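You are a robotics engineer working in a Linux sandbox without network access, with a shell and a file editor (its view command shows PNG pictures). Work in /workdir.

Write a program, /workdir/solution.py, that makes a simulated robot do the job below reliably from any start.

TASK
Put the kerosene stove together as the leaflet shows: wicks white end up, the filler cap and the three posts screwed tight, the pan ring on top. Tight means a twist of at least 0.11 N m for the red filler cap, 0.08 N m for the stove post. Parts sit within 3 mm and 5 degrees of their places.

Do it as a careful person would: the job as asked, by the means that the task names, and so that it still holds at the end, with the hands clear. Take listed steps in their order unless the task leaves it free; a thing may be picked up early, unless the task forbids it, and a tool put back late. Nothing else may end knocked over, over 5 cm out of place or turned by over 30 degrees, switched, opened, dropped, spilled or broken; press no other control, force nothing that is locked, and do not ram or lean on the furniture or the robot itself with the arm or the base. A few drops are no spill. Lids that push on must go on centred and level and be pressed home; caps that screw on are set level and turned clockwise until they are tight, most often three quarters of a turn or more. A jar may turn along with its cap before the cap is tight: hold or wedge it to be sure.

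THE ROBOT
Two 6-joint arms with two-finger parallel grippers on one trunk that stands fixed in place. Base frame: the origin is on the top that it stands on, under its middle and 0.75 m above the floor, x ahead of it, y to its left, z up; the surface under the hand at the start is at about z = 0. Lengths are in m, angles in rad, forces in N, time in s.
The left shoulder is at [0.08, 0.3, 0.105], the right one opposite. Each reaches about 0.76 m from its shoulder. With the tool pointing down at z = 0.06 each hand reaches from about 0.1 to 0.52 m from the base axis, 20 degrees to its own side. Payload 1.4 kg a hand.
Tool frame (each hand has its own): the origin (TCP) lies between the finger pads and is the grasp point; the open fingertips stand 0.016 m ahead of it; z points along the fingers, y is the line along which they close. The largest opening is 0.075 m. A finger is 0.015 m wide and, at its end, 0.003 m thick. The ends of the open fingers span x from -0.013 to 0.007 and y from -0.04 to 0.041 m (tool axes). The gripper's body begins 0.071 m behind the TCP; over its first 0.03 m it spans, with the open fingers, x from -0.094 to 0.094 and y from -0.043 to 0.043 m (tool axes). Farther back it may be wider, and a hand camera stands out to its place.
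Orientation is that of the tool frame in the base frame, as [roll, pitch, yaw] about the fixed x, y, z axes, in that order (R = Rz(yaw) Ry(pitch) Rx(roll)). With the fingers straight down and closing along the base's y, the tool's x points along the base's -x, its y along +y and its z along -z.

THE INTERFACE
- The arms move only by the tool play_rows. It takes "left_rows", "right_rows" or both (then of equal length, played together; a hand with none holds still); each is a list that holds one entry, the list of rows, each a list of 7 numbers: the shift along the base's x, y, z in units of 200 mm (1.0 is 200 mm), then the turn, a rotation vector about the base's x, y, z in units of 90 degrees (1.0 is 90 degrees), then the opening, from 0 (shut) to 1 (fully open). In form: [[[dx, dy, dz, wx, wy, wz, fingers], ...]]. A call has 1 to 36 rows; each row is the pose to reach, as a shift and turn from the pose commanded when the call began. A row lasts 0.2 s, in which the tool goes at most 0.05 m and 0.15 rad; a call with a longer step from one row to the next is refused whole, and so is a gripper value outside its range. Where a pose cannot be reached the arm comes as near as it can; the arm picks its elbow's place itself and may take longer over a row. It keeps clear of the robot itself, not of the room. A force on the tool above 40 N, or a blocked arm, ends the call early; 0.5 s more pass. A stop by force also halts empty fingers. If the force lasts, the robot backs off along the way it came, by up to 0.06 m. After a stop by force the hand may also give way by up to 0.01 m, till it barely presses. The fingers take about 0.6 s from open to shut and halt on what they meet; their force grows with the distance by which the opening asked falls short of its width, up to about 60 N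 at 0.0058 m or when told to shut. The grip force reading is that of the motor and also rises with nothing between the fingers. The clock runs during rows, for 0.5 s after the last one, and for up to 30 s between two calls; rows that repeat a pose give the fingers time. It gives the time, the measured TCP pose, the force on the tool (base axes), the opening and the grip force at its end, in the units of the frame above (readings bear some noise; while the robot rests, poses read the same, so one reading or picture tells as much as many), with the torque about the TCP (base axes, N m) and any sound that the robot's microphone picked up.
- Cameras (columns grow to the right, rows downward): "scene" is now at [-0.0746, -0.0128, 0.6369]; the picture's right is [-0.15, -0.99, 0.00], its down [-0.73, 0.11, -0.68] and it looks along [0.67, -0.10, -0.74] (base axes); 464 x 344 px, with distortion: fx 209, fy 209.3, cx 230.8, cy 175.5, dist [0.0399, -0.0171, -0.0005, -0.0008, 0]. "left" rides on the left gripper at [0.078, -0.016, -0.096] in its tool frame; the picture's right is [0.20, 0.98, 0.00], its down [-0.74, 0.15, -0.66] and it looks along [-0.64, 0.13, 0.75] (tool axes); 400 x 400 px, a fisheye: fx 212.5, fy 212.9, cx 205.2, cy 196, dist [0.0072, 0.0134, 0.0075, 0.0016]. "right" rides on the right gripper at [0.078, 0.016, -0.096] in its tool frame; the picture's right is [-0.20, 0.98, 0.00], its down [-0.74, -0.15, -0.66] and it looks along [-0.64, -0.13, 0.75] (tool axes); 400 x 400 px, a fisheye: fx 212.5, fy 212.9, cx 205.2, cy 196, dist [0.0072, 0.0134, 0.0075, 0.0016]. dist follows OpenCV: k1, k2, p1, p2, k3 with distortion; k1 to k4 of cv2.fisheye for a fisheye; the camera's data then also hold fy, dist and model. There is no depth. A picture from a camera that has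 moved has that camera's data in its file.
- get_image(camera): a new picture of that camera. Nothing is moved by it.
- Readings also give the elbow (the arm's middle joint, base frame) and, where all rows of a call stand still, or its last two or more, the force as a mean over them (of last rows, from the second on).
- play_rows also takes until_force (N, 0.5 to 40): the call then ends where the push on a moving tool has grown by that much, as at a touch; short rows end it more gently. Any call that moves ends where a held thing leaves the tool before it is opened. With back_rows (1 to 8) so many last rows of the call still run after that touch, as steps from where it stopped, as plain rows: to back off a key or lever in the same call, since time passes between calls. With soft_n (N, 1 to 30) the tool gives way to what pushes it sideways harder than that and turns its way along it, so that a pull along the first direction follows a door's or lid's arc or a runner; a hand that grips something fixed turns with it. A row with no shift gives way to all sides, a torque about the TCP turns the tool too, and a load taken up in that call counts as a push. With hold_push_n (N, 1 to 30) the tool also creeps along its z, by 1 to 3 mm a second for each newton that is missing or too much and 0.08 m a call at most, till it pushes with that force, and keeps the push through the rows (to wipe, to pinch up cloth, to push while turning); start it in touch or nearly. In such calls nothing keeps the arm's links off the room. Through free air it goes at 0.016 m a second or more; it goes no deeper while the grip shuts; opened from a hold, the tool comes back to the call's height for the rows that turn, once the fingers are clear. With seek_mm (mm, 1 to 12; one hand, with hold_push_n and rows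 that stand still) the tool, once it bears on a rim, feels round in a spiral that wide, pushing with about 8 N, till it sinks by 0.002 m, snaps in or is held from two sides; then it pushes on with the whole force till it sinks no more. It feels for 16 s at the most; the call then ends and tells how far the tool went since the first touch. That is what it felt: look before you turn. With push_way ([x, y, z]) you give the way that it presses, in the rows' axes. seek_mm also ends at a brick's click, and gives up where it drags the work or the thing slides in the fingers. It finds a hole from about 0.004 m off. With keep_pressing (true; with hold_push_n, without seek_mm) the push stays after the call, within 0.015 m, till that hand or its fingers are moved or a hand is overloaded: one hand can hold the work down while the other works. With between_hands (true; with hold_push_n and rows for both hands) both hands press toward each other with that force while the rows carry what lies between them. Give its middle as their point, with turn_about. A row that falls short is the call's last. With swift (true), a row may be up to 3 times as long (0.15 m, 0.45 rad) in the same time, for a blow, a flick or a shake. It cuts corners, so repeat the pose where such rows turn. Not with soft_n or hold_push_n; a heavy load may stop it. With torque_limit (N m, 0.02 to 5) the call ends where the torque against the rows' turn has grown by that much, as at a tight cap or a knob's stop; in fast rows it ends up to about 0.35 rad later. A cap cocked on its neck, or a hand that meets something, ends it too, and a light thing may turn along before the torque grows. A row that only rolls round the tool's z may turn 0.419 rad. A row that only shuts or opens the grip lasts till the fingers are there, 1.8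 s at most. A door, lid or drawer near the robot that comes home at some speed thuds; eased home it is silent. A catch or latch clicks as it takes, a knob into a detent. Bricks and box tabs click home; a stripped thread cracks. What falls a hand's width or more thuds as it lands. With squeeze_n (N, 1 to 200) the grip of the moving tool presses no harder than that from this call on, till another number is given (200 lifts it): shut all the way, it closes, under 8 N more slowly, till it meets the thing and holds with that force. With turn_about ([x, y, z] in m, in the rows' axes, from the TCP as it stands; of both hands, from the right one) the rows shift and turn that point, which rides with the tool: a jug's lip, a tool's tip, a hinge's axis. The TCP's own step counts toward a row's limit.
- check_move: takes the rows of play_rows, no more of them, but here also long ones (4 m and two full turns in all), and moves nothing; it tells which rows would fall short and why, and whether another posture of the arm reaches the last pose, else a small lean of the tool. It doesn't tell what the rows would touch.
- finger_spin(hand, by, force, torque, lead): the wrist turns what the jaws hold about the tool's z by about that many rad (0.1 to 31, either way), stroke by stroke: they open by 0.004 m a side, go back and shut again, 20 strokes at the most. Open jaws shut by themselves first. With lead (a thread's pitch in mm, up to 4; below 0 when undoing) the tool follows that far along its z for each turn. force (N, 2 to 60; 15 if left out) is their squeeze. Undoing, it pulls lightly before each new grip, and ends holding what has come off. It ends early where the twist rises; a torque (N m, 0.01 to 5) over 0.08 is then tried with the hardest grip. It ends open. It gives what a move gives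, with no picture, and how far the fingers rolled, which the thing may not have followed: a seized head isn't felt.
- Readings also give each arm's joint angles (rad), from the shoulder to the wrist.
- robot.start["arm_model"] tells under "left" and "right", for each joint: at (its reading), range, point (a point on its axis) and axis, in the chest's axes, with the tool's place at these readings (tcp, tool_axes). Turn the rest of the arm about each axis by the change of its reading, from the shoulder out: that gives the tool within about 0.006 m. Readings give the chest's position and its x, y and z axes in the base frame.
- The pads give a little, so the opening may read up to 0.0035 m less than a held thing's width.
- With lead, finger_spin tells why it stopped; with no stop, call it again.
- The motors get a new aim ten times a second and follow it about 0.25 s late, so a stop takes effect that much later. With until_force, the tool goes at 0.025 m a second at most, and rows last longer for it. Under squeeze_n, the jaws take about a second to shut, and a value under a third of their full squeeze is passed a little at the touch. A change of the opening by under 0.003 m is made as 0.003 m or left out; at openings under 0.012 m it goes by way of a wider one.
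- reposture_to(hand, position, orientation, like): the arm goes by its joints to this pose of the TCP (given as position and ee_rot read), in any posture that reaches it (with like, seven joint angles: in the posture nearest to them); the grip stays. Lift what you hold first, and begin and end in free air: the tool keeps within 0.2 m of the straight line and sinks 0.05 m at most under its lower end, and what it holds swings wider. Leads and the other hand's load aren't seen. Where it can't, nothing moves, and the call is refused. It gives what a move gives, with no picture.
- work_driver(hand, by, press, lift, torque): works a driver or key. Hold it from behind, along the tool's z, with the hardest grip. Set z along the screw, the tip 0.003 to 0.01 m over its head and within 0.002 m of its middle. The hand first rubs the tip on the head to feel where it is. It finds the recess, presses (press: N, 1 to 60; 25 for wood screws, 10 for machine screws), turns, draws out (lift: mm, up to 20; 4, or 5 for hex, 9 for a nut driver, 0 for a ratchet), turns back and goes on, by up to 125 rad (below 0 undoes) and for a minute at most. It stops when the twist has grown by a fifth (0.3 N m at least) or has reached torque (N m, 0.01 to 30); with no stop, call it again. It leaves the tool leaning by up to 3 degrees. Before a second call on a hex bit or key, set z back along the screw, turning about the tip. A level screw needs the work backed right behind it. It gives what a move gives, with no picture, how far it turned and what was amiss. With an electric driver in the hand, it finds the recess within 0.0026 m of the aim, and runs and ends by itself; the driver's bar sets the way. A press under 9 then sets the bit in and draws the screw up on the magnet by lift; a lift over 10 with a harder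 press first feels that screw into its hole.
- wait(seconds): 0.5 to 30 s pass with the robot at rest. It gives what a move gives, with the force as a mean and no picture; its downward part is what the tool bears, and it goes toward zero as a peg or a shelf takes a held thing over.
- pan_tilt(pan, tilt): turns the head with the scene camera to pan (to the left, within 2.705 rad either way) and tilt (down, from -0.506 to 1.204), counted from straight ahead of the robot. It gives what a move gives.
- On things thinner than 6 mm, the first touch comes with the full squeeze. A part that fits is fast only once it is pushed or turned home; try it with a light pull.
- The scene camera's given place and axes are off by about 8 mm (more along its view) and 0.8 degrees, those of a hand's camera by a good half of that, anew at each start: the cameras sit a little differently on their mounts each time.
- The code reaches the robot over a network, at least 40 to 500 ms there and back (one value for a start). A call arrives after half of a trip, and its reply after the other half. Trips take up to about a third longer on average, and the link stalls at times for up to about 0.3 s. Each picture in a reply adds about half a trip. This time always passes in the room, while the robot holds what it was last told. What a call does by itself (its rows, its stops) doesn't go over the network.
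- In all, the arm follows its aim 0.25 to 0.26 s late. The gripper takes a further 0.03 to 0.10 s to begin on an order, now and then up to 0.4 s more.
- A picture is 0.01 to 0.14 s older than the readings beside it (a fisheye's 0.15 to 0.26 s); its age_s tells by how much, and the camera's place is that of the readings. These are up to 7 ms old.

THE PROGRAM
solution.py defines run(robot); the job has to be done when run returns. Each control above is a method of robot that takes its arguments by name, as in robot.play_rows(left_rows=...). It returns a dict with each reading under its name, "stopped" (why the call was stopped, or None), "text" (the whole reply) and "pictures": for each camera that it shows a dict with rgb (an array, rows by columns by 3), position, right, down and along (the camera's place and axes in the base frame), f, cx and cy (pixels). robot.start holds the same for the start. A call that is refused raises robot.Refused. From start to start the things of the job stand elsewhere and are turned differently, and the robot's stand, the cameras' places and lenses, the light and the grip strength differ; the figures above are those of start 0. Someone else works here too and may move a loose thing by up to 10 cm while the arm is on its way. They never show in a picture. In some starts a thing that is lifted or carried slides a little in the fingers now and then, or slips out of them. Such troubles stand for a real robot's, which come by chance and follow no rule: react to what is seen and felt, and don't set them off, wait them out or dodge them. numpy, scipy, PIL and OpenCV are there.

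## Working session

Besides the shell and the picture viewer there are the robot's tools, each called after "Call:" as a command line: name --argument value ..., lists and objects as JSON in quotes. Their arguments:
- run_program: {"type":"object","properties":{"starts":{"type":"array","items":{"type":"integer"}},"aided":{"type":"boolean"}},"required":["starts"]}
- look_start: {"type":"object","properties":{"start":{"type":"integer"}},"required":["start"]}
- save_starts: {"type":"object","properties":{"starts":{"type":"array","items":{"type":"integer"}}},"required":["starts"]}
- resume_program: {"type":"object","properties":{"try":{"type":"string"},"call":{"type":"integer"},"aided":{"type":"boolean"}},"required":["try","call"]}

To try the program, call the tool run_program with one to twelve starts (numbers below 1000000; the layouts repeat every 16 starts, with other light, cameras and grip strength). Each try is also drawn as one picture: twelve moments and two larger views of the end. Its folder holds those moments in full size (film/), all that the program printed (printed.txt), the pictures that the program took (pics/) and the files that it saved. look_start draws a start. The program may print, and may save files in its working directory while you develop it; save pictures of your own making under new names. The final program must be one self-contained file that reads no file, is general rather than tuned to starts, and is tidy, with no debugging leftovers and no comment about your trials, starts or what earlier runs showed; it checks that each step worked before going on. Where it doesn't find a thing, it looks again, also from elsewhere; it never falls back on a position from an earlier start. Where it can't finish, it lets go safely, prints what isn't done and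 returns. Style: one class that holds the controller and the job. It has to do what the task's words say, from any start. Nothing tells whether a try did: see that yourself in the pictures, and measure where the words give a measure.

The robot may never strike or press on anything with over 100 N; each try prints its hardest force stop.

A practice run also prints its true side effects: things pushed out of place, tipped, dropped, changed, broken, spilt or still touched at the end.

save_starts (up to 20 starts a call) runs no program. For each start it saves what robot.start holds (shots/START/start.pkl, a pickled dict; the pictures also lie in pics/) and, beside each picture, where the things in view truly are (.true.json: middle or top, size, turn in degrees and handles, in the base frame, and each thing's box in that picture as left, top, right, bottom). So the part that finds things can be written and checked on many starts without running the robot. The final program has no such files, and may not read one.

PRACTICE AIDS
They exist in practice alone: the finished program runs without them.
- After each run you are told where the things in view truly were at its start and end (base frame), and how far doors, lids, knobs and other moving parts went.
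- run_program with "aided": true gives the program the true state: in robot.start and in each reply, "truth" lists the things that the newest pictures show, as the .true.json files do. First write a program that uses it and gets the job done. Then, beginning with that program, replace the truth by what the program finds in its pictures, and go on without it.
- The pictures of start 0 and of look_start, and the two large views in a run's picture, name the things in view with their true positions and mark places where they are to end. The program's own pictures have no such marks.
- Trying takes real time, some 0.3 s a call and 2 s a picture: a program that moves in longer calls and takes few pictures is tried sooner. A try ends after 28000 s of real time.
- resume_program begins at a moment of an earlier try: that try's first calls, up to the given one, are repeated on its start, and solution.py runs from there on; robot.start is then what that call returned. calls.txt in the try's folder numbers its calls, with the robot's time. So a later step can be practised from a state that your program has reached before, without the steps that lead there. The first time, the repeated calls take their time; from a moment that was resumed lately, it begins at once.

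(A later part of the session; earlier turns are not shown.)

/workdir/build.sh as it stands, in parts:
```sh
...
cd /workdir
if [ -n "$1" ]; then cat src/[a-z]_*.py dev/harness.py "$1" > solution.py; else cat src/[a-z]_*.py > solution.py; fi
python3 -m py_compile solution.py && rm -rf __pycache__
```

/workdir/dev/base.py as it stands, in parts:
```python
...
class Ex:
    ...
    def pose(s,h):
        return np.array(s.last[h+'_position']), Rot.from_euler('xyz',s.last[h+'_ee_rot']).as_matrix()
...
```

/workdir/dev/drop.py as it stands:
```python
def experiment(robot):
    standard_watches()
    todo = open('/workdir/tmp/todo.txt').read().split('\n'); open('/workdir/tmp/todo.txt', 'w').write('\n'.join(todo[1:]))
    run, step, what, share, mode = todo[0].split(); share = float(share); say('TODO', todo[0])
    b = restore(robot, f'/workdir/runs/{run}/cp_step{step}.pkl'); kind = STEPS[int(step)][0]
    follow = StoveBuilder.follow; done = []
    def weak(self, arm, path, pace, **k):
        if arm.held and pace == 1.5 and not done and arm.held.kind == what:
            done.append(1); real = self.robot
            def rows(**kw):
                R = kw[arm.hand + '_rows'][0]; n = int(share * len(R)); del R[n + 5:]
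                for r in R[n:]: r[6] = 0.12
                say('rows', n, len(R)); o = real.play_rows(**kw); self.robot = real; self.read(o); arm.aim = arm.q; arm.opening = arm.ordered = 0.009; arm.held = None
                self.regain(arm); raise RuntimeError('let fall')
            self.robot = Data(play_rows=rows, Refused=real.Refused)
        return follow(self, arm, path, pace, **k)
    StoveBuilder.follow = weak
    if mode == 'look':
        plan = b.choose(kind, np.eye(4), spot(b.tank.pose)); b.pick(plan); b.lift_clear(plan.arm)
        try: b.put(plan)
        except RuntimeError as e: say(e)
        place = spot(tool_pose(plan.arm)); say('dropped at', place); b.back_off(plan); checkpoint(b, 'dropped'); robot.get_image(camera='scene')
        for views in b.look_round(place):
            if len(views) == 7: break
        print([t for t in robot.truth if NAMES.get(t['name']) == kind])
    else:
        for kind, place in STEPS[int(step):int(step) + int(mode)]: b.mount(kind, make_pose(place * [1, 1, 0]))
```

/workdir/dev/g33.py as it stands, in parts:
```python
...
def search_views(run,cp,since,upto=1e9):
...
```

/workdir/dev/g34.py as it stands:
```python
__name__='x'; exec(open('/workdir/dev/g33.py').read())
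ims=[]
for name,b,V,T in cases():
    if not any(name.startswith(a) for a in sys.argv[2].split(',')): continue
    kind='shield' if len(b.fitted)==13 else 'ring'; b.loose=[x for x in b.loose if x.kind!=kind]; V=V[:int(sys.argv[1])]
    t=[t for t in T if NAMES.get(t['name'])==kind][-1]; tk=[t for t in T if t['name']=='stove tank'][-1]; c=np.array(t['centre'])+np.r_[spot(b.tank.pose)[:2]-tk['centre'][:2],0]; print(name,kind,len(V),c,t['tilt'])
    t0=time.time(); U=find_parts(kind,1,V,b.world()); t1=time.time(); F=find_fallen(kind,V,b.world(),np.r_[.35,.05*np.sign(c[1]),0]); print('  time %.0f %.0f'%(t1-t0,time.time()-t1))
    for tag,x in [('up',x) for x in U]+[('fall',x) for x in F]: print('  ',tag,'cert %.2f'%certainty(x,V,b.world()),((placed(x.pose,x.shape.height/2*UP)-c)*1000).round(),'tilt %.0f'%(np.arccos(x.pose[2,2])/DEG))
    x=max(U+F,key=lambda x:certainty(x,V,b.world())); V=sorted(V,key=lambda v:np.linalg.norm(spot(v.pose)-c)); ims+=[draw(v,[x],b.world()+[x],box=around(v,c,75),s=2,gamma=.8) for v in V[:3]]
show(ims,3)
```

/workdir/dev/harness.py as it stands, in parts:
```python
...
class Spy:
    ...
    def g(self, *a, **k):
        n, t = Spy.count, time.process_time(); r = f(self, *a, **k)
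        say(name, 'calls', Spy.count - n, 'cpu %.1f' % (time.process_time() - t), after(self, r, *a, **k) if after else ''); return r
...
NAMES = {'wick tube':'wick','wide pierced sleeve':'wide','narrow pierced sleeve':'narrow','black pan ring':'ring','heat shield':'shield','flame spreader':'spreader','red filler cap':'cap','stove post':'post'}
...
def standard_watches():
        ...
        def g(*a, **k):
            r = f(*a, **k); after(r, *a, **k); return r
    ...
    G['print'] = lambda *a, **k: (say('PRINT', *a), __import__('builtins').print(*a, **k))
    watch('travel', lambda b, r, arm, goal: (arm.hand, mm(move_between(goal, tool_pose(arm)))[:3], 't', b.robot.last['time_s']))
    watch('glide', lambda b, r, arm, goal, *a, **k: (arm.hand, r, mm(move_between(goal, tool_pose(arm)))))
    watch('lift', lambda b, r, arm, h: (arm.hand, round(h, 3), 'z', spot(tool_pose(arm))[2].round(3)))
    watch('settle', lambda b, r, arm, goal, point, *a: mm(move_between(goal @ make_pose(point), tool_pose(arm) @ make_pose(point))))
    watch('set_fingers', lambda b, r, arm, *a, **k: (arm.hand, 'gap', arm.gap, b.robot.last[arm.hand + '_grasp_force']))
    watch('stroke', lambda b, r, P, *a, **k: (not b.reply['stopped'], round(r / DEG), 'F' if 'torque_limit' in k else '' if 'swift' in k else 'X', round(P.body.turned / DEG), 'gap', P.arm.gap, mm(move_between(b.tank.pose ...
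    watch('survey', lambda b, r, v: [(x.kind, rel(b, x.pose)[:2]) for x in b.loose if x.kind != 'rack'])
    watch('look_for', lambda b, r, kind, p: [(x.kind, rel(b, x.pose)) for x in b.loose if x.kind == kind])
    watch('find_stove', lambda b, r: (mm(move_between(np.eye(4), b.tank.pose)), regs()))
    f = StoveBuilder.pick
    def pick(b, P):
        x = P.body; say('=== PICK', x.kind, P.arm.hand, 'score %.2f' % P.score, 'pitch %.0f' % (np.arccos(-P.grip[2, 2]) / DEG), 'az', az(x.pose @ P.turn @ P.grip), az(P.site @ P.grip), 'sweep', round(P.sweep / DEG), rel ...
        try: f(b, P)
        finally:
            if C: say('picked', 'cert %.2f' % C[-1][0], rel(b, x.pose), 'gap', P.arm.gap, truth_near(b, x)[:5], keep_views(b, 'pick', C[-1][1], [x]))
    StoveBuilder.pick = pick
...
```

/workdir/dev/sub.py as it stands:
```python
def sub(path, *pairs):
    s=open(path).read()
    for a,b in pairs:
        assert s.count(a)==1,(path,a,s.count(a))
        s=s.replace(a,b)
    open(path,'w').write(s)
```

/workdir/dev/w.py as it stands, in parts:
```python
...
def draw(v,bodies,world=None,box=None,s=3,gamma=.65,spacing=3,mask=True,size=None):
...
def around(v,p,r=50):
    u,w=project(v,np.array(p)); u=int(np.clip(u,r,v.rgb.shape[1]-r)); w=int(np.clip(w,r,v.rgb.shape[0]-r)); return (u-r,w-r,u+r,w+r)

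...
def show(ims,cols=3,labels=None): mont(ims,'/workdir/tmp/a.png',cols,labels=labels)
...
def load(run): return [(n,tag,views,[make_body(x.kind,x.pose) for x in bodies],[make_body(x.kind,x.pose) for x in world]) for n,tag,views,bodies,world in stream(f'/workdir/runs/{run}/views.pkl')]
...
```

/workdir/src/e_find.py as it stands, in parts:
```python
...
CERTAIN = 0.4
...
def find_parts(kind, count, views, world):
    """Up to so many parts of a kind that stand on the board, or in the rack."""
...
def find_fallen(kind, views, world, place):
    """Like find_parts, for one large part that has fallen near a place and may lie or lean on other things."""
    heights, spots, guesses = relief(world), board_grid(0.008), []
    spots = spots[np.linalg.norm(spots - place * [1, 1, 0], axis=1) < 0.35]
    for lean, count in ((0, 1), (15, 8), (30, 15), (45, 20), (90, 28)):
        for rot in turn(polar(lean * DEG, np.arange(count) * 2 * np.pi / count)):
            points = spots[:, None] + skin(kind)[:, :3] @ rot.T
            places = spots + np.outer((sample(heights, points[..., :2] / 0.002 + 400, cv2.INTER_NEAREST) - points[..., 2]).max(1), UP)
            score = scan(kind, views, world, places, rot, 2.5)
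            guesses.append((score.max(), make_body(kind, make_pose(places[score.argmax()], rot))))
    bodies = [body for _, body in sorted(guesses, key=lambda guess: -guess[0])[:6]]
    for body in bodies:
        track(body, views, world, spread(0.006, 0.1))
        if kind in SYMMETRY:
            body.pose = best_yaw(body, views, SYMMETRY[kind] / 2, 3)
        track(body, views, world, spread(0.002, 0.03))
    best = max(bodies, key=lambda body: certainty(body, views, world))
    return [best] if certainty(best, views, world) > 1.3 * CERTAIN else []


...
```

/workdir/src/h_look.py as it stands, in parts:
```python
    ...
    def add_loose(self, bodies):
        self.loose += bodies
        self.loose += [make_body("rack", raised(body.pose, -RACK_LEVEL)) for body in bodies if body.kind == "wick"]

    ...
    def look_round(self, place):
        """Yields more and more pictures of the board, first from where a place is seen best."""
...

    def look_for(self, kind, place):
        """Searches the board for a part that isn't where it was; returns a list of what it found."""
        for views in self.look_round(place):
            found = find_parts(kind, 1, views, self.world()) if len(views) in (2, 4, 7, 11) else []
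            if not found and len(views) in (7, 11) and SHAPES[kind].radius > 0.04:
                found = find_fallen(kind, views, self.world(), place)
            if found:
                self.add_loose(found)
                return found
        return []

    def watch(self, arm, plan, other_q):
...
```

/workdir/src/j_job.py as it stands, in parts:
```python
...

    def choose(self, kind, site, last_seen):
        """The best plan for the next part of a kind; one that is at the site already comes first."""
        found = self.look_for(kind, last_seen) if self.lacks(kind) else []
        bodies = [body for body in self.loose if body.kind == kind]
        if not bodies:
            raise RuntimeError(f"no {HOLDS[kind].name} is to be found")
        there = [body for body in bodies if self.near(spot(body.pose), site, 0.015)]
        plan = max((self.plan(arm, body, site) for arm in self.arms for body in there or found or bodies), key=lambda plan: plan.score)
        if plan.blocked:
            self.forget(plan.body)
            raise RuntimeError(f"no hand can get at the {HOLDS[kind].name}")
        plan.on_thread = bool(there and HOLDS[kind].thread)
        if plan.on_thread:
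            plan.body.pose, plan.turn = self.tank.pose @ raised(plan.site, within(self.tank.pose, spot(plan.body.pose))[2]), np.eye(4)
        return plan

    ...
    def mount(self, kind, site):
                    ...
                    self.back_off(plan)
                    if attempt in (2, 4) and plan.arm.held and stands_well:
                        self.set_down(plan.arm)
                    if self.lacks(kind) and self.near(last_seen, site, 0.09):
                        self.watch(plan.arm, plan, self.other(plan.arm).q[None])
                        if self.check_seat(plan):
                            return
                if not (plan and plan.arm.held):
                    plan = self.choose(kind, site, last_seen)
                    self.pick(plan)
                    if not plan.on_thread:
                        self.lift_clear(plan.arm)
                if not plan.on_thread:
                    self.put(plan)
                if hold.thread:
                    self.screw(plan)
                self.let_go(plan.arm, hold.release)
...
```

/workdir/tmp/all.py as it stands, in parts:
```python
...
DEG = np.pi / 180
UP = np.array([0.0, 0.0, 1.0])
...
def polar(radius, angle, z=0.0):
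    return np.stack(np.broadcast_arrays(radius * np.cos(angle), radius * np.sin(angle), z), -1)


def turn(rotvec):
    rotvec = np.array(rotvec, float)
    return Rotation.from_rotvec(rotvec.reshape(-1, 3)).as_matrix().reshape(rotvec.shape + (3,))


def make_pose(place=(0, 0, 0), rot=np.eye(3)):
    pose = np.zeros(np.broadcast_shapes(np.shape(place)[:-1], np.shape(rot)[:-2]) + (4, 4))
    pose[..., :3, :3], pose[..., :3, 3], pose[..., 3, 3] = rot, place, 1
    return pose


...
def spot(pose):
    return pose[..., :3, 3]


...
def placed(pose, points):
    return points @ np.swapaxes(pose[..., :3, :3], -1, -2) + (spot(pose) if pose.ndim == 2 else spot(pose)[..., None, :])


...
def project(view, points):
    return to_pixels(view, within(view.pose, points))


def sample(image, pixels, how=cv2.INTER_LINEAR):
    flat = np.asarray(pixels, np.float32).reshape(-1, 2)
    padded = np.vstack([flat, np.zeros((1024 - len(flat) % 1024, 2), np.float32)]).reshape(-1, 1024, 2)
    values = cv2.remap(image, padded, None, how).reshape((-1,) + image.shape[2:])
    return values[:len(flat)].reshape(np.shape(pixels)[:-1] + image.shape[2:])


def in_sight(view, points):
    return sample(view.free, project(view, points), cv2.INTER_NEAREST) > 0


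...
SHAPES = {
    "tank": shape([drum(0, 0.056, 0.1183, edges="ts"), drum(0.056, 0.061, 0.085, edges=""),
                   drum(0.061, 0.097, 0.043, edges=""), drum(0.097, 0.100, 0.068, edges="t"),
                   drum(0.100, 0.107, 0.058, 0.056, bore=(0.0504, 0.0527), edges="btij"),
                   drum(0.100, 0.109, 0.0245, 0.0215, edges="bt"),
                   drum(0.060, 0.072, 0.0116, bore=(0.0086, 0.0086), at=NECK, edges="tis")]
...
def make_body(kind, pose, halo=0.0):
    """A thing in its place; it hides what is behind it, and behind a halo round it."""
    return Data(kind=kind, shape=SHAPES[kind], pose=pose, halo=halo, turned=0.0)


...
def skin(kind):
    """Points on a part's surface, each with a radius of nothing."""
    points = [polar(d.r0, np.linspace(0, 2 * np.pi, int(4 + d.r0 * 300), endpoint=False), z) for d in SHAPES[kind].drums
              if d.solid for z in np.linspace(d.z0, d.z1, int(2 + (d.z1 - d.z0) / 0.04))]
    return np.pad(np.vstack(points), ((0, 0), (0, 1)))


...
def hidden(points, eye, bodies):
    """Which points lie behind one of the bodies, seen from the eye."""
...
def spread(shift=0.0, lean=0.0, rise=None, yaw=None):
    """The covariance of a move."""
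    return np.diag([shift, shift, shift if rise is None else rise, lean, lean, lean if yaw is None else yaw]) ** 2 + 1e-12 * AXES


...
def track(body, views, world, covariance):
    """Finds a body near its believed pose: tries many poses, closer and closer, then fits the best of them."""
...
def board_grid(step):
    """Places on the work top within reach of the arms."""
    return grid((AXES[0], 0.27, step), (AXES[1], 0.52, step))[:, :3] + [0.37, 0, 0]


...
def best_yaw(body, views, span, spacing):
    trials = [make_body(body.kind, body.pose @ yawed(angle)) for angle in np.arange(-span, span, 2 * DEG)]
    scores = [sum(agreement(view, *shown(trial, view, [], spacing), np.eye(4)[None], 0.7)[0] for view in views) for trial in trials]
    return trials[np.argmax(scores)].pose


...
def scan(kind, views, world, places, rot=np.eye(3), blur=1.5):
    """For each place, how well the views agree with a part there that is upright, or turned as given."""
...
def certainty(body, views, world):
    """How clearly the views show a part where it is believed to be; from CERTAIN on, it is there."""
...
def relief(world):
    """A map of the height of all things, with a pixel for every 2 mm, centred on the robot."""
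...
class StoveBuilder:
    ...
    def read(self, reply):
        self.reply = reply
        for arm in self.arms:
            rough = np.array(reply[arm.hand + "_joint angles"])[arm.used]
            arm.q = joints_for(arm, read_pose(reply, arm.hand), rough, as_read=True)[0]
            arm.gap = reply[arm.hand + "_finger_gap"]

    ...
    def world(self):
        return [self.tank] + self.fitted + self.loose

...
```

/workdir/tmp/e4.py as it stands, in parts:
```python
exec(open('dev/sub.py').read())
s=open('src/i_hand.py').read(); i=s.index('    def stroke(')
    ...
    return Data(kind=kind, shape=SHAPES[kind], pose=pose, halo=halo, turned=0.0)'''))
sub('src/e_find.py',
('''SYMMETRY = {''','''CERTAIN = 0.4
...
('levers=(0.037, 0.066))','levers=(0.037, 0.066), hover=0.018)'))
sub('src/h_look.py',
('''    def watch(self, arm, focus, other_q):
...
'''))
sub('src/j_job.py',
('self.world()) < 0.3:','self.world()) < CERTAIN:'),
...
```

View /workdir/tmp/a.png

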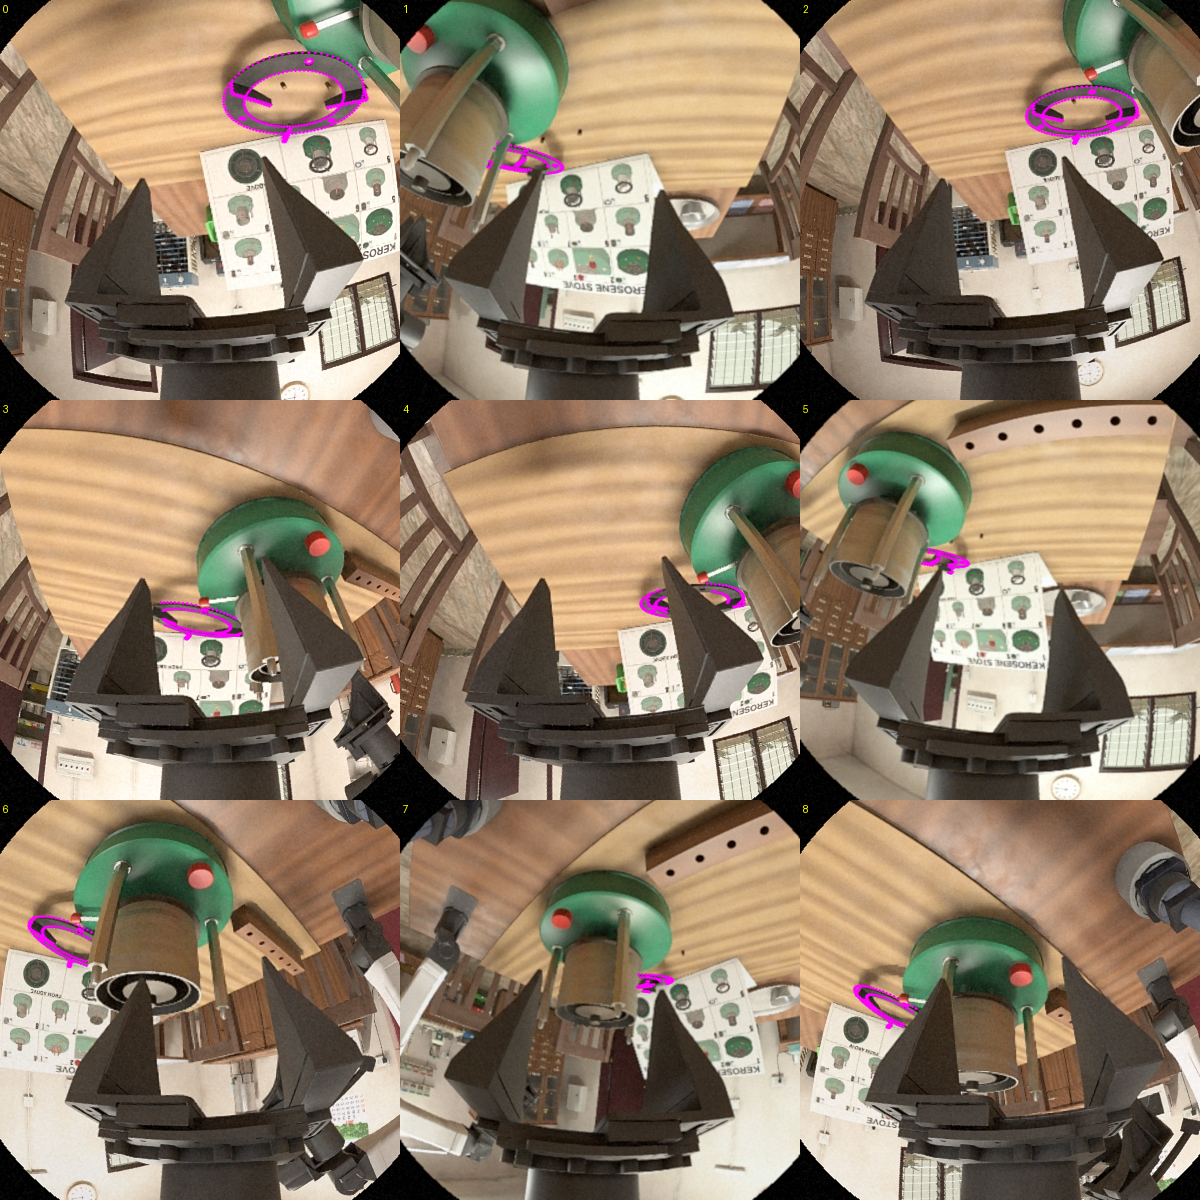

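```bash
cd /workdir && cat > dev/g36.py <<'EOF'
__name__='x'; exec(open('/workdir/dev/g33.py').read())
b,V,T=search_views('023_start52','step14',537,557); b.loose=[x for x in b.loose if x.kind!='ring']; W=b.world(); V=V[:7]
P=pickle.load(open('/workdir/tmp/ringpose.pkl','rb')); kind='ring'; place=np.r_[.4,-.1,0]
heights, spots, guesses = relief(W), board_grid(0.008), []
spots = spots[np.linalg.norm(spots - place * [1, 1, 0], axis=1) < 0.35]
for lean, count in ((0, 1), (15, 8), (30, 15), (45, 20), (90, 28)):
    for rot in turn(polar(lean * DEG, np.arange(count) * 2 * np.pi / count)):
        points = spots[:, None] + skin(kind)[:, :3] @ rot.T
        places = spots + np.outer((sample(heights, points[..., :2] / 0.002 + 400, cv2.INTER_NEAREST) - points[..., 2]).max(1), UP)
        score = scan(kind, V, W, places, rot, 2.5)
        guesses.append((score.max(), make_body(kind, make_pose(places[score.argmax()], rot))))
for s,x in sorted(guesses,key=lambda g:-g[0])[:14]:
    d=lambda:(((spot(x.pose)-spot(P))*1000).round(),round(np.arccos(x.pose[2,2])/DEG),round(np.arccos(x.pose[:3,2]@P[:3,2])/DEG))
    a=d(); track(x,V,W,spread(.006,.1)); x.pose=best_yaw(x,V,60*DEG,3); track(x,V,W,spread(.002,.03)); print('%.2f'%s,a,d(),'%.2f'%certainty(x,V,W))
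EOF
time python3 dev/g36.py 2>&1 | tail -15 | cut -c1-300
```

```text
1.29 (array([ 33., -89.,  17.]), 30, 17) (array([ 33., -85.,   6.]), 43, 28) 0.36
1.15 (array([-319.,  -65.,   69.]), 90, 107) (array([-307.,  -38.,   71.]), 101, 117) 0.26
1.14 (array([  25., -137.,   17.]), 30, 12) (array([  67., -138.,    7.]), 34, 21) 0.43
1.11 (array([-311.,   63.,   70.]), 90, 108) (array([-306.,   71.,   57.]), 101, 118) 0.38
1.05 (array([ -47., -129.,   39.]), 45, 27) (array([ -23., -124.,   25.]), 40, 24) 0.30
1.03 (array([-319.,  -81.,   70.]), 90, 73) (array([-315.,  -70.,   59.]), 89, 73) 0.28
1.01 (array([ 17., -65.,  17.]), 30, 24) (array([ 25., -43.,  21.]), 34, 23) 0.40
0.94 (array([-319.,  103.,   70.]), 90, 72) (array([-320.,   98.,   34.]), 84, 67) 0.45
0.93 (array([-47.,  -9.,  39.]), 45, 27) (array([-15.,  -0.,  28.]), 37, 24) 0.32
0.93 (array([-55., -49.,  47.]), 15, 8) (array([-26., -35.,  46.]), 27, 15) 0.37
0.92 (array([-47., -97.,  17.]), 30, 13) (array([-27., -83.,  26.]), 33, 15) 0.35
0.92 (array([-47., -65.,  39.]), 45, 29) (array([-28., -46.,  41.]), 35, 19) 0.34
0.88 (array([-287.,  127.,   70.]), 90, 108) (array([-300.,  116.,   35.]), 100, 117) 0.37
0.87 (array([-303.,   55.,   70.]), 90, 104) (array([-304.,   82.,   53.]), 102, 119) 0.40
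real	2m41.221s
user	2m40.288s
sys	0m6.872s
```

```bash
cd /workdir && cat > dev/g37.py <<'EOF'
__name__='x'; exec(open('/workdir/dev/g33.py').read())
b,V,T=search_views('023_start52','step14',537,557); b.loose=[x for x in b.loose if x.kind!='ring']; W=b.world(); V=V[:7]
P=pickle.load(open('/workdir/tmp/ringpose.pkl','rb')); kind='ring'; print('az',np.arctan2(P[1,2],P[0,2])/DEG, spot(P), spot(b.tank.pose))
heights, spots = relief(W), board_grid(0.008)
spots = spots[np.linalg.norm(spots - spot(P) * [1, 1, 0], axis=1) < 0.03]
print('true',[scan(kind,V,W,spot(P)[None],P[:3,:3],bl) for bl in (1.5,2.5,3.5)])
for lean in (10,15,20,25):
  row=[]
  for az in (-75,-60,-45,-30,-15):
    rot=turn(polar(lean*DEG,(az+90)*DEG)); points = spots[:, None] + skin(kind)[:, :3] @ rot.T
    places = spots + np.outer((sample(heights, points[..., :2] / 0.002 + 400, cv2.INTER_NEAREST) - points[..., 2]).max(1), UP)
    score = scan(kind, V, W, places, rot, 2.5); row.append('%.2f %s'%(score.max(),((places[score.argmax()]-spot(P))*1000).round()))
  print(lean,*row)
x=make_body('ring',P)
for v in V:
    p=placed(P,polar(.09,np.arange(24)*15*DEG,.003)); ok=in_sight(v,p)&~hidden(p,spot(v.pose),W); print(ok.sum(),np.median(sample(v.smooth,project(v,p[ok])),0) if ok.any() else '', np.median(v.smooth[v.free>0],0))
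EOF
time python3 dev/g37.py 2>&1 | tail -15 | cut -c1-300
```

```text
az -25.869963607756315 [ 0.5053 -0.1353  0.0437] [ 0.3304 -0.0586  0.009 ]
true [array([2.0177]), array([1.6143]), array([1.3409])]
10 0.37 [-15. -25.  15.] 0.52 [-15. -25.  11.] 0.67 [ 1. -1. 11.] 0.77 [ 9. -1.  7.] 0.87 [ 1. -1.  8.]
15 0.36 [-15. -25.  12.] 0.60 [ -7. -17.   6.] 0.92 [ 1. -1.  4.] 1.16 [ 1. -1. -1.] 1.15 [ 1. -1. -2.]
20 0.39 [ -7. -17.   9.] 0.77 [-15.  -9.   6.] 0.94 [-7. -9.  1.] 1.25 [ 1. -1.  1.] 1.27 [-7. -1.  1.]
25 0.46 [-7. -9. 14.] 0.70 [-15.  -9.   9.] 0.85 [-15.  -9.   9.] 1.05 [-7. -1.  9.] 1.21 [17. 23.  9.]
24 [81.3504 74.3567 67.8604] [181.4848 148.1249 108.825 ]
13 [93.8426 82.4972 64.9979] [178.7363 156.0903 111.7912]
24 [76.1125 67.2037 57.9263] [159.8252 134.1108  98.4954]
19 [84.9289 71.8445 60.027 ] [172.1483 133.7812  99.8479]
14 [85.8332 77.1365 69.8419] [155.0914 129.0421  96.5557]
11 [107.7481 102.4454  73.6191] [166.9832 151.4085 109.6592]
15 [81.9548 75.7014 68.1815] [132.1801 100.8392  73.9982]
real	0m1.777s
user	0m1.823s
sys	0m0.122s
```

```bash
cd /workdir && cat > tmp/edit.py <<'EOF'
exec(open('dev/sub.py').read())
sub('src/e_find.py',
 ('''    for lean, count in ((0, 1), (15, 8), (30, 15), (45, 20), (90, 28)):
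''', '''    for lean, count in [(0, 1), (10, 8), (20, 16), (30, 22), (45, 20)] + [(90, 28)] * (kind != "ring"):
'''),
 ('> 1.3 * CERTAIN', '> 1.2 * CERTAIN'))
sub('src/h_look.py',
 ('''    def look_for(self, kind, place):
        """Searches the board for a part that isn't where it was; returns a list of what it found."""
        for views in self.look_round(place):
            found = find_parts(kind, 1, views, self.world()) if len(views) in (2, 4, 7, 11) else []
            if not found and len(views) in (7, 11) and SHAPES[kind].radius > 0.04:
                found = find_fallen(kind, views, self.world(), place)
            if found:
                self.add_loose(found)
                return found
        return []
''', '''    def look_for(self, kind, place, attempt):
        """Searches the board for a part that isn't where it was, from more sides at each attempt; lists what it found."""
        for views in self.look_round(place):
            if len(views) in (2, 4, 7, 10) and len(views) >= min(2 * attempt, 7):
                found = find_parts(kind, 1, views, self.world())
                if not found and len(views) >= 7 and SHAPES[kind].radius > 0.04:
                    found = find_fallen(kind, views, self.world(), place)
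                if found:
                    self.add_loose(found)
                    return found
        return []
'''))
sub('src/j_job.py',
 ('def choose(self, kind, site, last_seen):', 'def choose(self, kind, site, last_seen, attempt):'),
 ('self.look_for(kind, last_seen) if', 'self.look_for(kind, last_seen, attempt) if'),
 ('self.choose(kind, site, last_seen)', 'self.choose(kind, site, last_seen, attempt)'))
sub('dev/harness.py', ("lambda b, r, kind, p: [(x.kind", "lambda b, r, kind, p, n: [(x.kind"))
sub('dev/drop.py', ("spot(b.tank.pose)); b.pick", "spot(b.tank.pose), 0); b.pick"))
EOF
python3 tmp/edit.py && timeout 500 python3 dev/g34.py 7 41,020 2>&1 | tail | cut -c1-200;  ./build.sh dev/drop.py && printf '016_start52 13 ring 0.55 2\n' > tmp/todo.txt
```

```text
41 shield 7 [0.3941 0.1411 0.082 ] 34
  time 3 72
   fall cert 0.73 [-0. -1. -0.] tilt 34
020_start52 shield 7 [0.5248 0.164  0.071 ] 90
  time 2 62
   fall cert 0.59 [ 9. -7. -1.] tilt 89
```

Call:
resume_program --try "016_start52" --call 479 --aided true

```text
start 52: the program ran to its end; ended at 1969 s after 192 calls; force stops 0; side effects: none; picture: runs/025_start52/film.png
truly, at the start (base frame, m): stove tank middle [0.32, -0.05, 0.064], turned -90.0 degrees; wick tube middle [0.26, 0.12, 0.066], turned -90.0 degrees; wick tube middle [0.26, 0.162, 0.066], turned -90.0 degrees; wick tube middle [0.26, 0.33, 0.066], turned -90.0 degrees; wick tube middle [0.26, 0.204, 0.066], turned -90.0 degrees; wick tube middle [0.26, 0.246, 0.066], turned -90.0 degrees; wide pierced sleeve middle [0.27, -0.405, 0.052], turned 0.0 degrees; wick tube middle [0.26, 0.288, 0.066], turned -90.0 degrees; narrow pierced sleeve middle [0.255, -0.295, 0.052], turned 0.0 degrees; black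 pan ring middle [0.44, -0.325, 0.02], turned -90.0 degrees; heat shield middle [0.38, 0.269, 0.056], turned 4.0 degrees; flame spreader middle [0.23, -0.215, 0.022], turned 0.0 degrees; red filler cap middle [0.365, 0.135, 0.017], turned 0.0 degrees; stove post middle [0.487, 0.03, 0.085], turned -90.0 degrees; stove post middle [0.487, -0.05, 0.085], turned -90.0 degrees; stove post middle [0.487, -0.13, 0.085], turned -90.0 degrees
truly, at the end (base frame, m): stove tank middle [0.317, -0.046, 0.064], turned -93.0 degrees; wide pierced sleeve middle [0.316, -0.045, 0.152], turned 59.0 degrees; narrow pierced sleeve middle [0.316, -0.046, 0.152], turned 64.0 degrees; black pan ring middle [0.456, -0.156, 0.056], turned -21.0 degrees; heat shield middle [0.317, -0.047, 0.156], turned -23.0 degrees; flame spreader middle [0.317, -0.046, 0.2], turned 56.0 degrees; red filler cap middle [0.22, -0.042, 0.077], turned -34.0 degrees; stove post middle [0.276, 0.034, 0.149], turned -83.0 degrees; stove post middle [0.269, -0.122, 0.149], turned -112.0 degrees; stove post middle [0.407, -0.05, 0.149], turned -112.0 degrees; kerosene stove board middle [0.465, -0.05, 0.029], turned -90.0 degrees; kerosene stove leaflet middle [0.646, -0.056, 0.142], turned -90.0 degrees
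let fall
the pan ring isn't at its site
no pan ring is to be found
no pan ring is to be found
no pan ring is to be found
no pan ring is to be found
no pan ring is to be found
no pan ring is to be found
ine 1595, in experiment
    for kind, place in STEPS[int(step):int(step) + int(mode)]: b.mount(kind, make_pose(place * [1, 1, 0]))
                                                               ~~~~~~~^^^^^^^^^^^^^^^^^^^^^^^^^^^^^^^^^^^^
  File "solution.py", line 1567, in mount
    def mount(b, kind, site): checkpoint(b, 'step%d' % len(b.fitted)); m(b, kind, site)
                                                                       ~^^^^^^^^^^^^^^^
  File "solution.py", line 1431, in mount
    raise RuntimeError(f"the {hold.name} can't be fitted")
RuntimeError: the pan ring can't be fitted

calls 671 pics 89 real 2354 cpu 1306 MB 577
```

```bash
cd /workdir && grep -v "glide calls\|settle calls\|travel calls" runs/025_start52/log.txt | cut -c1-200 | sed -n 14,30p; cat > dev/g35.py <<'EOF'
__name__='x'; exec(open('/workdir/dev/g33.py').read())
b,V,T=search_views(sys.argv[1],'step14',int(sys.argv[2]),int(sys.argv[3])); b.loose=[x for x in b.loose if x.kind!='ring']
t=[t for t in T if NAMES.get(t['name'])=='ring'][-1]; tk=[t for t in T if t['name']=='stove tank'][-1]; c=np.array(t['centre'])+np.r_[spot(b.tank.pose)[:2]-tk['centre'][:2],0]; print(len(V),c,t)
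best=[]; a0=np.arctan2(*(c-spot(b.tank.pose))[1::-1])/DEG
for lean,az in [(t['tilt'],a0+a) for a in range(-15,20,15)]:
    rot=turn(polar(lean*DEG,(az+90)*DEG)); x=make_body('ring',make_pose(c-rot@(.011*UP),rot)); W=b.world()
    track(x,V,W,spread(.006,.1)); x.pose=best_yaw(x,V,60*DEG,3); track(x,V,W,spread(.002,.03)); print(az,'%.2f'%certainty(x,V,W),'%.2f'%certainty(x,V[:7],W),spot(x.pose),np.arccos(x.pose[2,2])/DEG); best.append((certainty(x,V,W),x))
x=max(best,key=lambda p:p[0])[1]; pickle.dump(x.pose,open('/workdir/tmp/ringpose2.pkl','wb')); print([scan('ring',V[:7],W,spot(x.pose)[None],x.pose[:3,:3],bl) for bl in (1.5,2.5)])
show([draw(v,[x],b.world()+[x],box=around(v,c,90),size=300,gamma=.8) for v in V[:8]],4)
EOF
```

```text
[508] SEAT shield reg 324/380 423/512 cert 0.67 [-0.2 -0.1 -0.4  0.1  0.1  0. ] ('TRUE', array([ 0., -1.]), 100, 'tilt', 0, 'yaw', -23.0, 'tank', array([ 0.317, -0.046]), -93.0) mine [330.7 -58.5  -3.
[508] checkpoint step14
[508] === PICK ring right score 1.67 pitch 39 az -61 60 sweep 0 [ 133.4 -271.5   -0. ] t 1316.0
[516] set_fingers calls 1 cpu 0.0 ('right', 'gap', 0.0036, 51.2)
[516] picked cert 0.66 [ 127.8 -268.6    0.1   -0.    -0.  -117.6] gap 0.0036 ('TRUE', array([ 122., -281.]), 0, 'tilt', 0) 
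[517] lift calls 1 cpu 0.0 ('right', 0.045, 'z', 0.06)
[519] rows 14 19
[520]   !! play_rows {'heard': 'thud'}
[521] PRINT let fall
[525] find_stove calls 4 cpu 0.5 (array([328.8, -56.7,   9. ,   0. ,   0. ,  -3.8]), 'reg 471/537 251/297 438/490')
[528] PRINT the pan ring isn't at its site
[528] SEAT ring reg 196/228 310/367 cert 0.07 [ 0.3 -1.1 15.3 -2.6 -2.4 -0. ] ('TRUE', array([ 139., -110.]), -10, 'tilt', 21, 'yaw', -21.0, 'tank', array([ 0.317, -0.046]), -93.0) mine [328.8 -56.7  
[548] look_for calls 20 cpu 199.1 []
[548] PRINT no pan ring is to be found
[549] set_fingers calls 1 cpu 0.0 ('right', 'gap', 0.075, 0.1)
[550] lift calls 1 cpu 0.0 ('right', 0.04, 'z', 0.23)
[554] find_stove calls 4 cpu 0.5 (array([329.1, -57.2,   9. ,   0. ,   0. ,  -4. ]), 'reg 248/300 451/529')
```

```bash
cd /workdir && python3 dev/g35.py 025_start52 529 548 2>&1 | tail -6 | cut -c1-300
```

```text
10 [ 0.4697 -0.1685  0.056 ] {'name': 'black pan ring', 'centre': [0.456, -0.156, 0.056], 'size': [0.208, 0.208, 0.022], 'yaw': -21.0, 'tilt': 21, 'foot_top_z': [-0.001, 0.112]}
-53.356925897418776 0.33 0.36 [ 0.487  -0.1832  0.0354] 43.54285437932671
-38.356925897418776 0.35 0.39 [ 0.4797 -0.1629  0.043 ] 32.44856911138375
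-23.356925897418776 0.33 0.37 [ 0.4852 -0.1638  0.0409] 33.32733802007629
[array([1.6115]), array([1.4599])]
```

View /workdir/tmp/a.png

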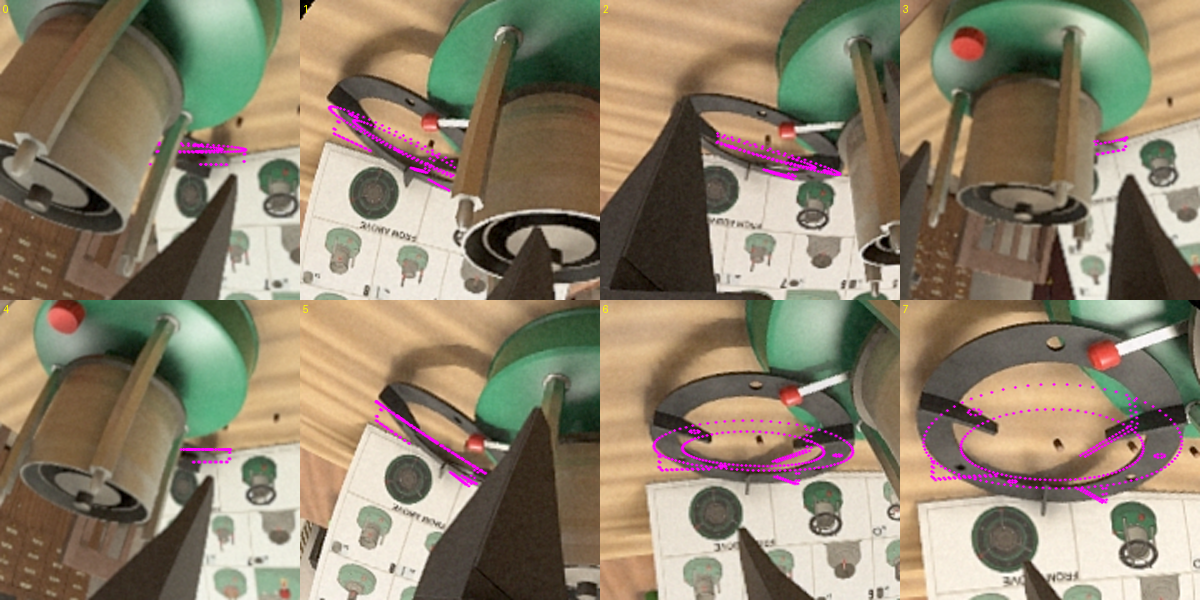

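```bash
cd /workdir && grep -H "slipped" runs/0{12,13,14,15,16}_start*/log.txt | cut -c1-200; for d in $(grep -l "slipped" runs/0{12,13,14,15,16}_start*/log.txt); do echo $d; grep -B4 -A14 "PRINT the.*slipped" $d | grep -v "glide calls\|settle calls" | cut -c1-230; done 2>/dev/null | head -70
```

```text
runs/012_start10/log.txt:[758] PRINT the post slipped out of the right hand
runs/012_start12/log.txt:[135] PRINT the filler cap slipped out of the left hand; trying again
runs/012_start15/log.txt:[555] PRINT the post slipped out of the right hand; trying again
runs/012_start15/log.txt:[645] PRINT the post slipped out of the right hand; trying again
runs/012_start4/log.txt:[151] PRINT the filler cap slipped out of the right hand; trying again
runs/012_start7/log.txt:[519] PRINT the post slipped out of the right hand
runs/012_start9/log.txt:[115] PRINT the filler cap slipped out of the left hand; trying again
runs/013_start27/log.txt:[538] PRINT the heat shield slipped out of the left hand
runs/015_start32/log.txt:[645] PRINT the pan ring slipped out of the right hand
runs/015_start41/log.txt:[599] PRINT the heat shield slipped out of the left hand
runs/012_start10/log.txt
[757] PRINT the right hand can't reach its goal; trying again
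[757] PRINT the right hand can't reach its goal; trying again
[757] PRINT Stopped: the right hand can't reach its goal. Not fitted: post, post, heat shield, pan ring
[758]   !! play_rows {'stopped': 'stopped in row 8 (right hand): the held thing left the tool; the commanded pose is now the measured one', 'stopped in row 8 (right hand)': 'the held thing left the tool; the commanded pose is now 
[758] PRINT the post slipped out of the right hand
[758] PRINT calls 758 pics 251 real 4805 cpu 113 MB 321
runs/012_start12/log.txt
[133] stroke calls 1 cpu 0.0 (True, -57, 'gap', 0.0387, array([ 2.4,  1.3,  0.7, -0.2, -0.1]), 't', 412.1)
[134] set_fingers calls 1 cpu 0.0 ('left', 'gap', 0.0298, 4.7)
[134] PRINT the filler cap doesn't get tight; trying again
[135]   !! play_rows {'stopped': 'stopped in row 8 (left hand): the held thing left the tool; the commanded pose is now the measured one', 'stopped in row 8 (left hand)': 'the held thing left the tool; the commanded pose is now th
[135] PRINT the filler cap slipped out of the left hand; trying again
[136] set_fingers calls 1 cpu 0.0 ('left', 'gap', 0.0387, 0.0)
[136] PRINT the left hand can't reach its goal; trying again
[137] set_fingers calls 1 cpu 0.0 ('left', 'gap', 0.0387, 0.1)
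[137] PRINT the left hand can't reach its goal; trying again
[138] set_fingers calls 1 cpu 0.0 ('left', 'gap', 0.0387, 0.1)
[138] PRINT the left hand can't reach its goal; trying again
[139] set_fingers calls 1 cpu 0.0 ('left', 'gap', 0.0387, 0.1)
[139] PRINT the left hand can't reach its goal; trying again
[139] PRINT Stopped: the filler cap can't be fitted. Not fitted: filler cap, wick, wick, wick, wick, wick, wick, narrow sleeve, wide sleeve, flame spreader, post, post, post, heat shield, pan ring
[140] travel calls 1 cpu 0.1 ('left', array([-2.5, -1. , -0.5]), 't', 425.1)
[140] PRINT calls 140 pics 31 real 1101 cpu 32 MB 321
runs/012_start15/log.txt
[553] set_fingers calls 1 cpu 0.0 ('right', 'gap', 0.0166, 8.1)
[553] PRINT the post doesn't get tight; trying again
[555]   !! play_rows {'stopped': 'stopped in row 7 (right hand): the held thing left the tool; the commanded pose is now the measured one', 'stopped in row 7 (right hand)': 'the held thing left the tool; the commanded pose is now 
[555] PRINT the post slipped out of the right hand; trying again
[556] set_fingers calls 1 cpu 0.0 ('right', 'gap', 0.0278, 0.1)
[557] travel calls 1 cpu 0.0 ('right', array([2.5, 1.6, 9.3]), 't', 1338.1)
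[559] find_stove calls 3 cpu 0.2 (array([265.5,   9.7,   9. ,  -0. ,  -0. ,   0. ]), 'reg 160/202 191/210')
[560] travel calls 1 cpu 0.0 ('left', array([ 0.8,  1.9, -1.6]), 't', 1342.2)
[562] travel calls 1 cpu 0.0 ('left', array([ 1.2,  1. , -0.9]), 't', 1345.2)
[563] look_for calls 4 cpu 0.7 [('post', array([166.5,  -1.7,  -0. ,   0. ,   0. ,  -2.1])), ('post', array([149.5, -51.8,  -0. ,  -0. ,   0. ,  23.6]))]
[563] === PICK post right score 0.90 pitch 42 az 24 70 sweep 60 [149.5 -51.8  -0. ] t 1345.2
[564] travel calls 1 cpu 0.1 ('right', array([2.5, 1.1, 7. ]), 't', 1350.8)
[565] picked cert -0.03 [151.9 -52.7   0.3   0.    0.   23.2] gap 0.04 ('TRUE', array([166.,  -2.]), 0, 'tilt', 0) 
[565] PRINT the post isn't where it was; trying again
[566] set_fingers calls 1 cpu 0.0 ('right', 'gap', 0.04, 0.0)
[568] travel calls 1 cpu 0.0 ('left', array([ 1. ,  0.9, -0.1]), 't', 1358.6)
[569] travel calls 1 cpu 0.0 ('right', array([-1. , -0.9,  4.8]), 't', 1362.4)
--
[642] travel calls 1 cpu 0.6 ('left', array([ 3.8, -0.3, -4.1]), 't', 1471.3)
[643] stroke calls 1 cpu 0.0 (True, 32, 'gap', 0.0144, array([-10.9,  -9.1,  -6. ,  -1.8,   1. ]), 't', 1474.1)
[644] stroke calls 1 cpu 0.0 (True, -60, 'gap', 0.0275, array([-11. , -13.8,  -6.7,  -2.2,   2. ]), 't', 1477.6)
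[645]   !! play_rows {'stopped': 'stopped in row 13 (right hand): the held thing left the tool; the commanded pose is now the measured one', 'stopped in row 13 (right hand)': 'the held thing left the tool; the commanded pose is no
[645] PRINT the post slipped out of the right hand; trying again
[646] set_fingers calls 1 cpu 0.0 ('right', 'gap', 0.0272, 0.1)
[648] travel calls 1 cpu 0.1 ('right', array([-5. ,  3. , -1.5]), 't', 1490.9)
[650] find_stove calls 3 cpu 0.2 (array([255.5,  -1.9,   9. ,   0. ,   0. ,   0.5]), 'reg 105/191 133/195')
[651] travel calls 1 cpu 0.0 ('left', array([ 3.2, -1. , -3.5]), 't', 1495.1)
[653] travel calls 1 cpu 0.0 ('left', array([ 1.3, -2.2, -1. ]), 't', 1498.3)
[654] look_for calls 4 cpu 0.8 [('post', array([167. ,   0.2,   0. ,  -0. ,  -0. , -14.9])), ('post', array([138.2, -38.5,  -0. ,  -0. ,   0. ,  19.4]))]
[654] === PICK post left score 1.18 pitch 42 az -74 -60 sweep 120 [167.    0.2   0. ] t 1498.3
[655] travel calls 1 cpu 0.1 ('left', array([ 0.8,  0.7, -1.8]), 't', 1505.0)
[656] picked cert 0.07 [164.4  -0.7   0.1   0.   -0.  -74.3] gap 0.04 ('TRUE', array([90., 11.]), 64, 'tilt', 0) 
[656] PRINT the post isn't where it was; trying again
[657] set_fingers calls 1 cpu 0.0 ('left', 'gap', 0.04, 0.0)
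[659] travel calls 1 cpu 0.0 ('left', array([ 1. , -0.2, -0.5]), 't', 1513.3)
runs/012_start4/log.txt
[149] stroke calls 1 cpu 0.0 (True, -59, 'gap', 0.0386, array([-1. ,  2.1,  0.8,  0.4, -0.2]), 't', 455.3)
[150] set_fingers calls 1 cpu 0.0 ('right', 'gap', 0.0293, 6.1)
[150] PRINT the filler cap doesn't get tight; trying again
[151]   !! play_rows {'stopped': 'stopped in row 9 (right hand): the held thing left the tool; the commanded pose is now the measured one', 'stopped in row 9 (right hand)': 'the held thing left the tool; the commanded pose is now 
[151] PRINT the filler cap slipped out of the right hand; trying again
[152] set_fingers calls 1 cpu 0.0 ('right', 'gap', 0.0378, 0.0)
[154] travel calls 1 cpu 0.0 ('right', array([ 0.2,  0.7, -0.1]), 't', 468.4)
[156] find_stove calls 3 cpu 0.2 (array([308.2, -45.1,   9. ,   0. ,  -0. ,   0.2]), 'reg 195/241 299/321')
[157] travel calls 1 cpu 0.0 ('right', array([3.4, 0.9, 2.1]), 't', 472.8)grep: runs/014_start*/log.txt: No such file or directory
```

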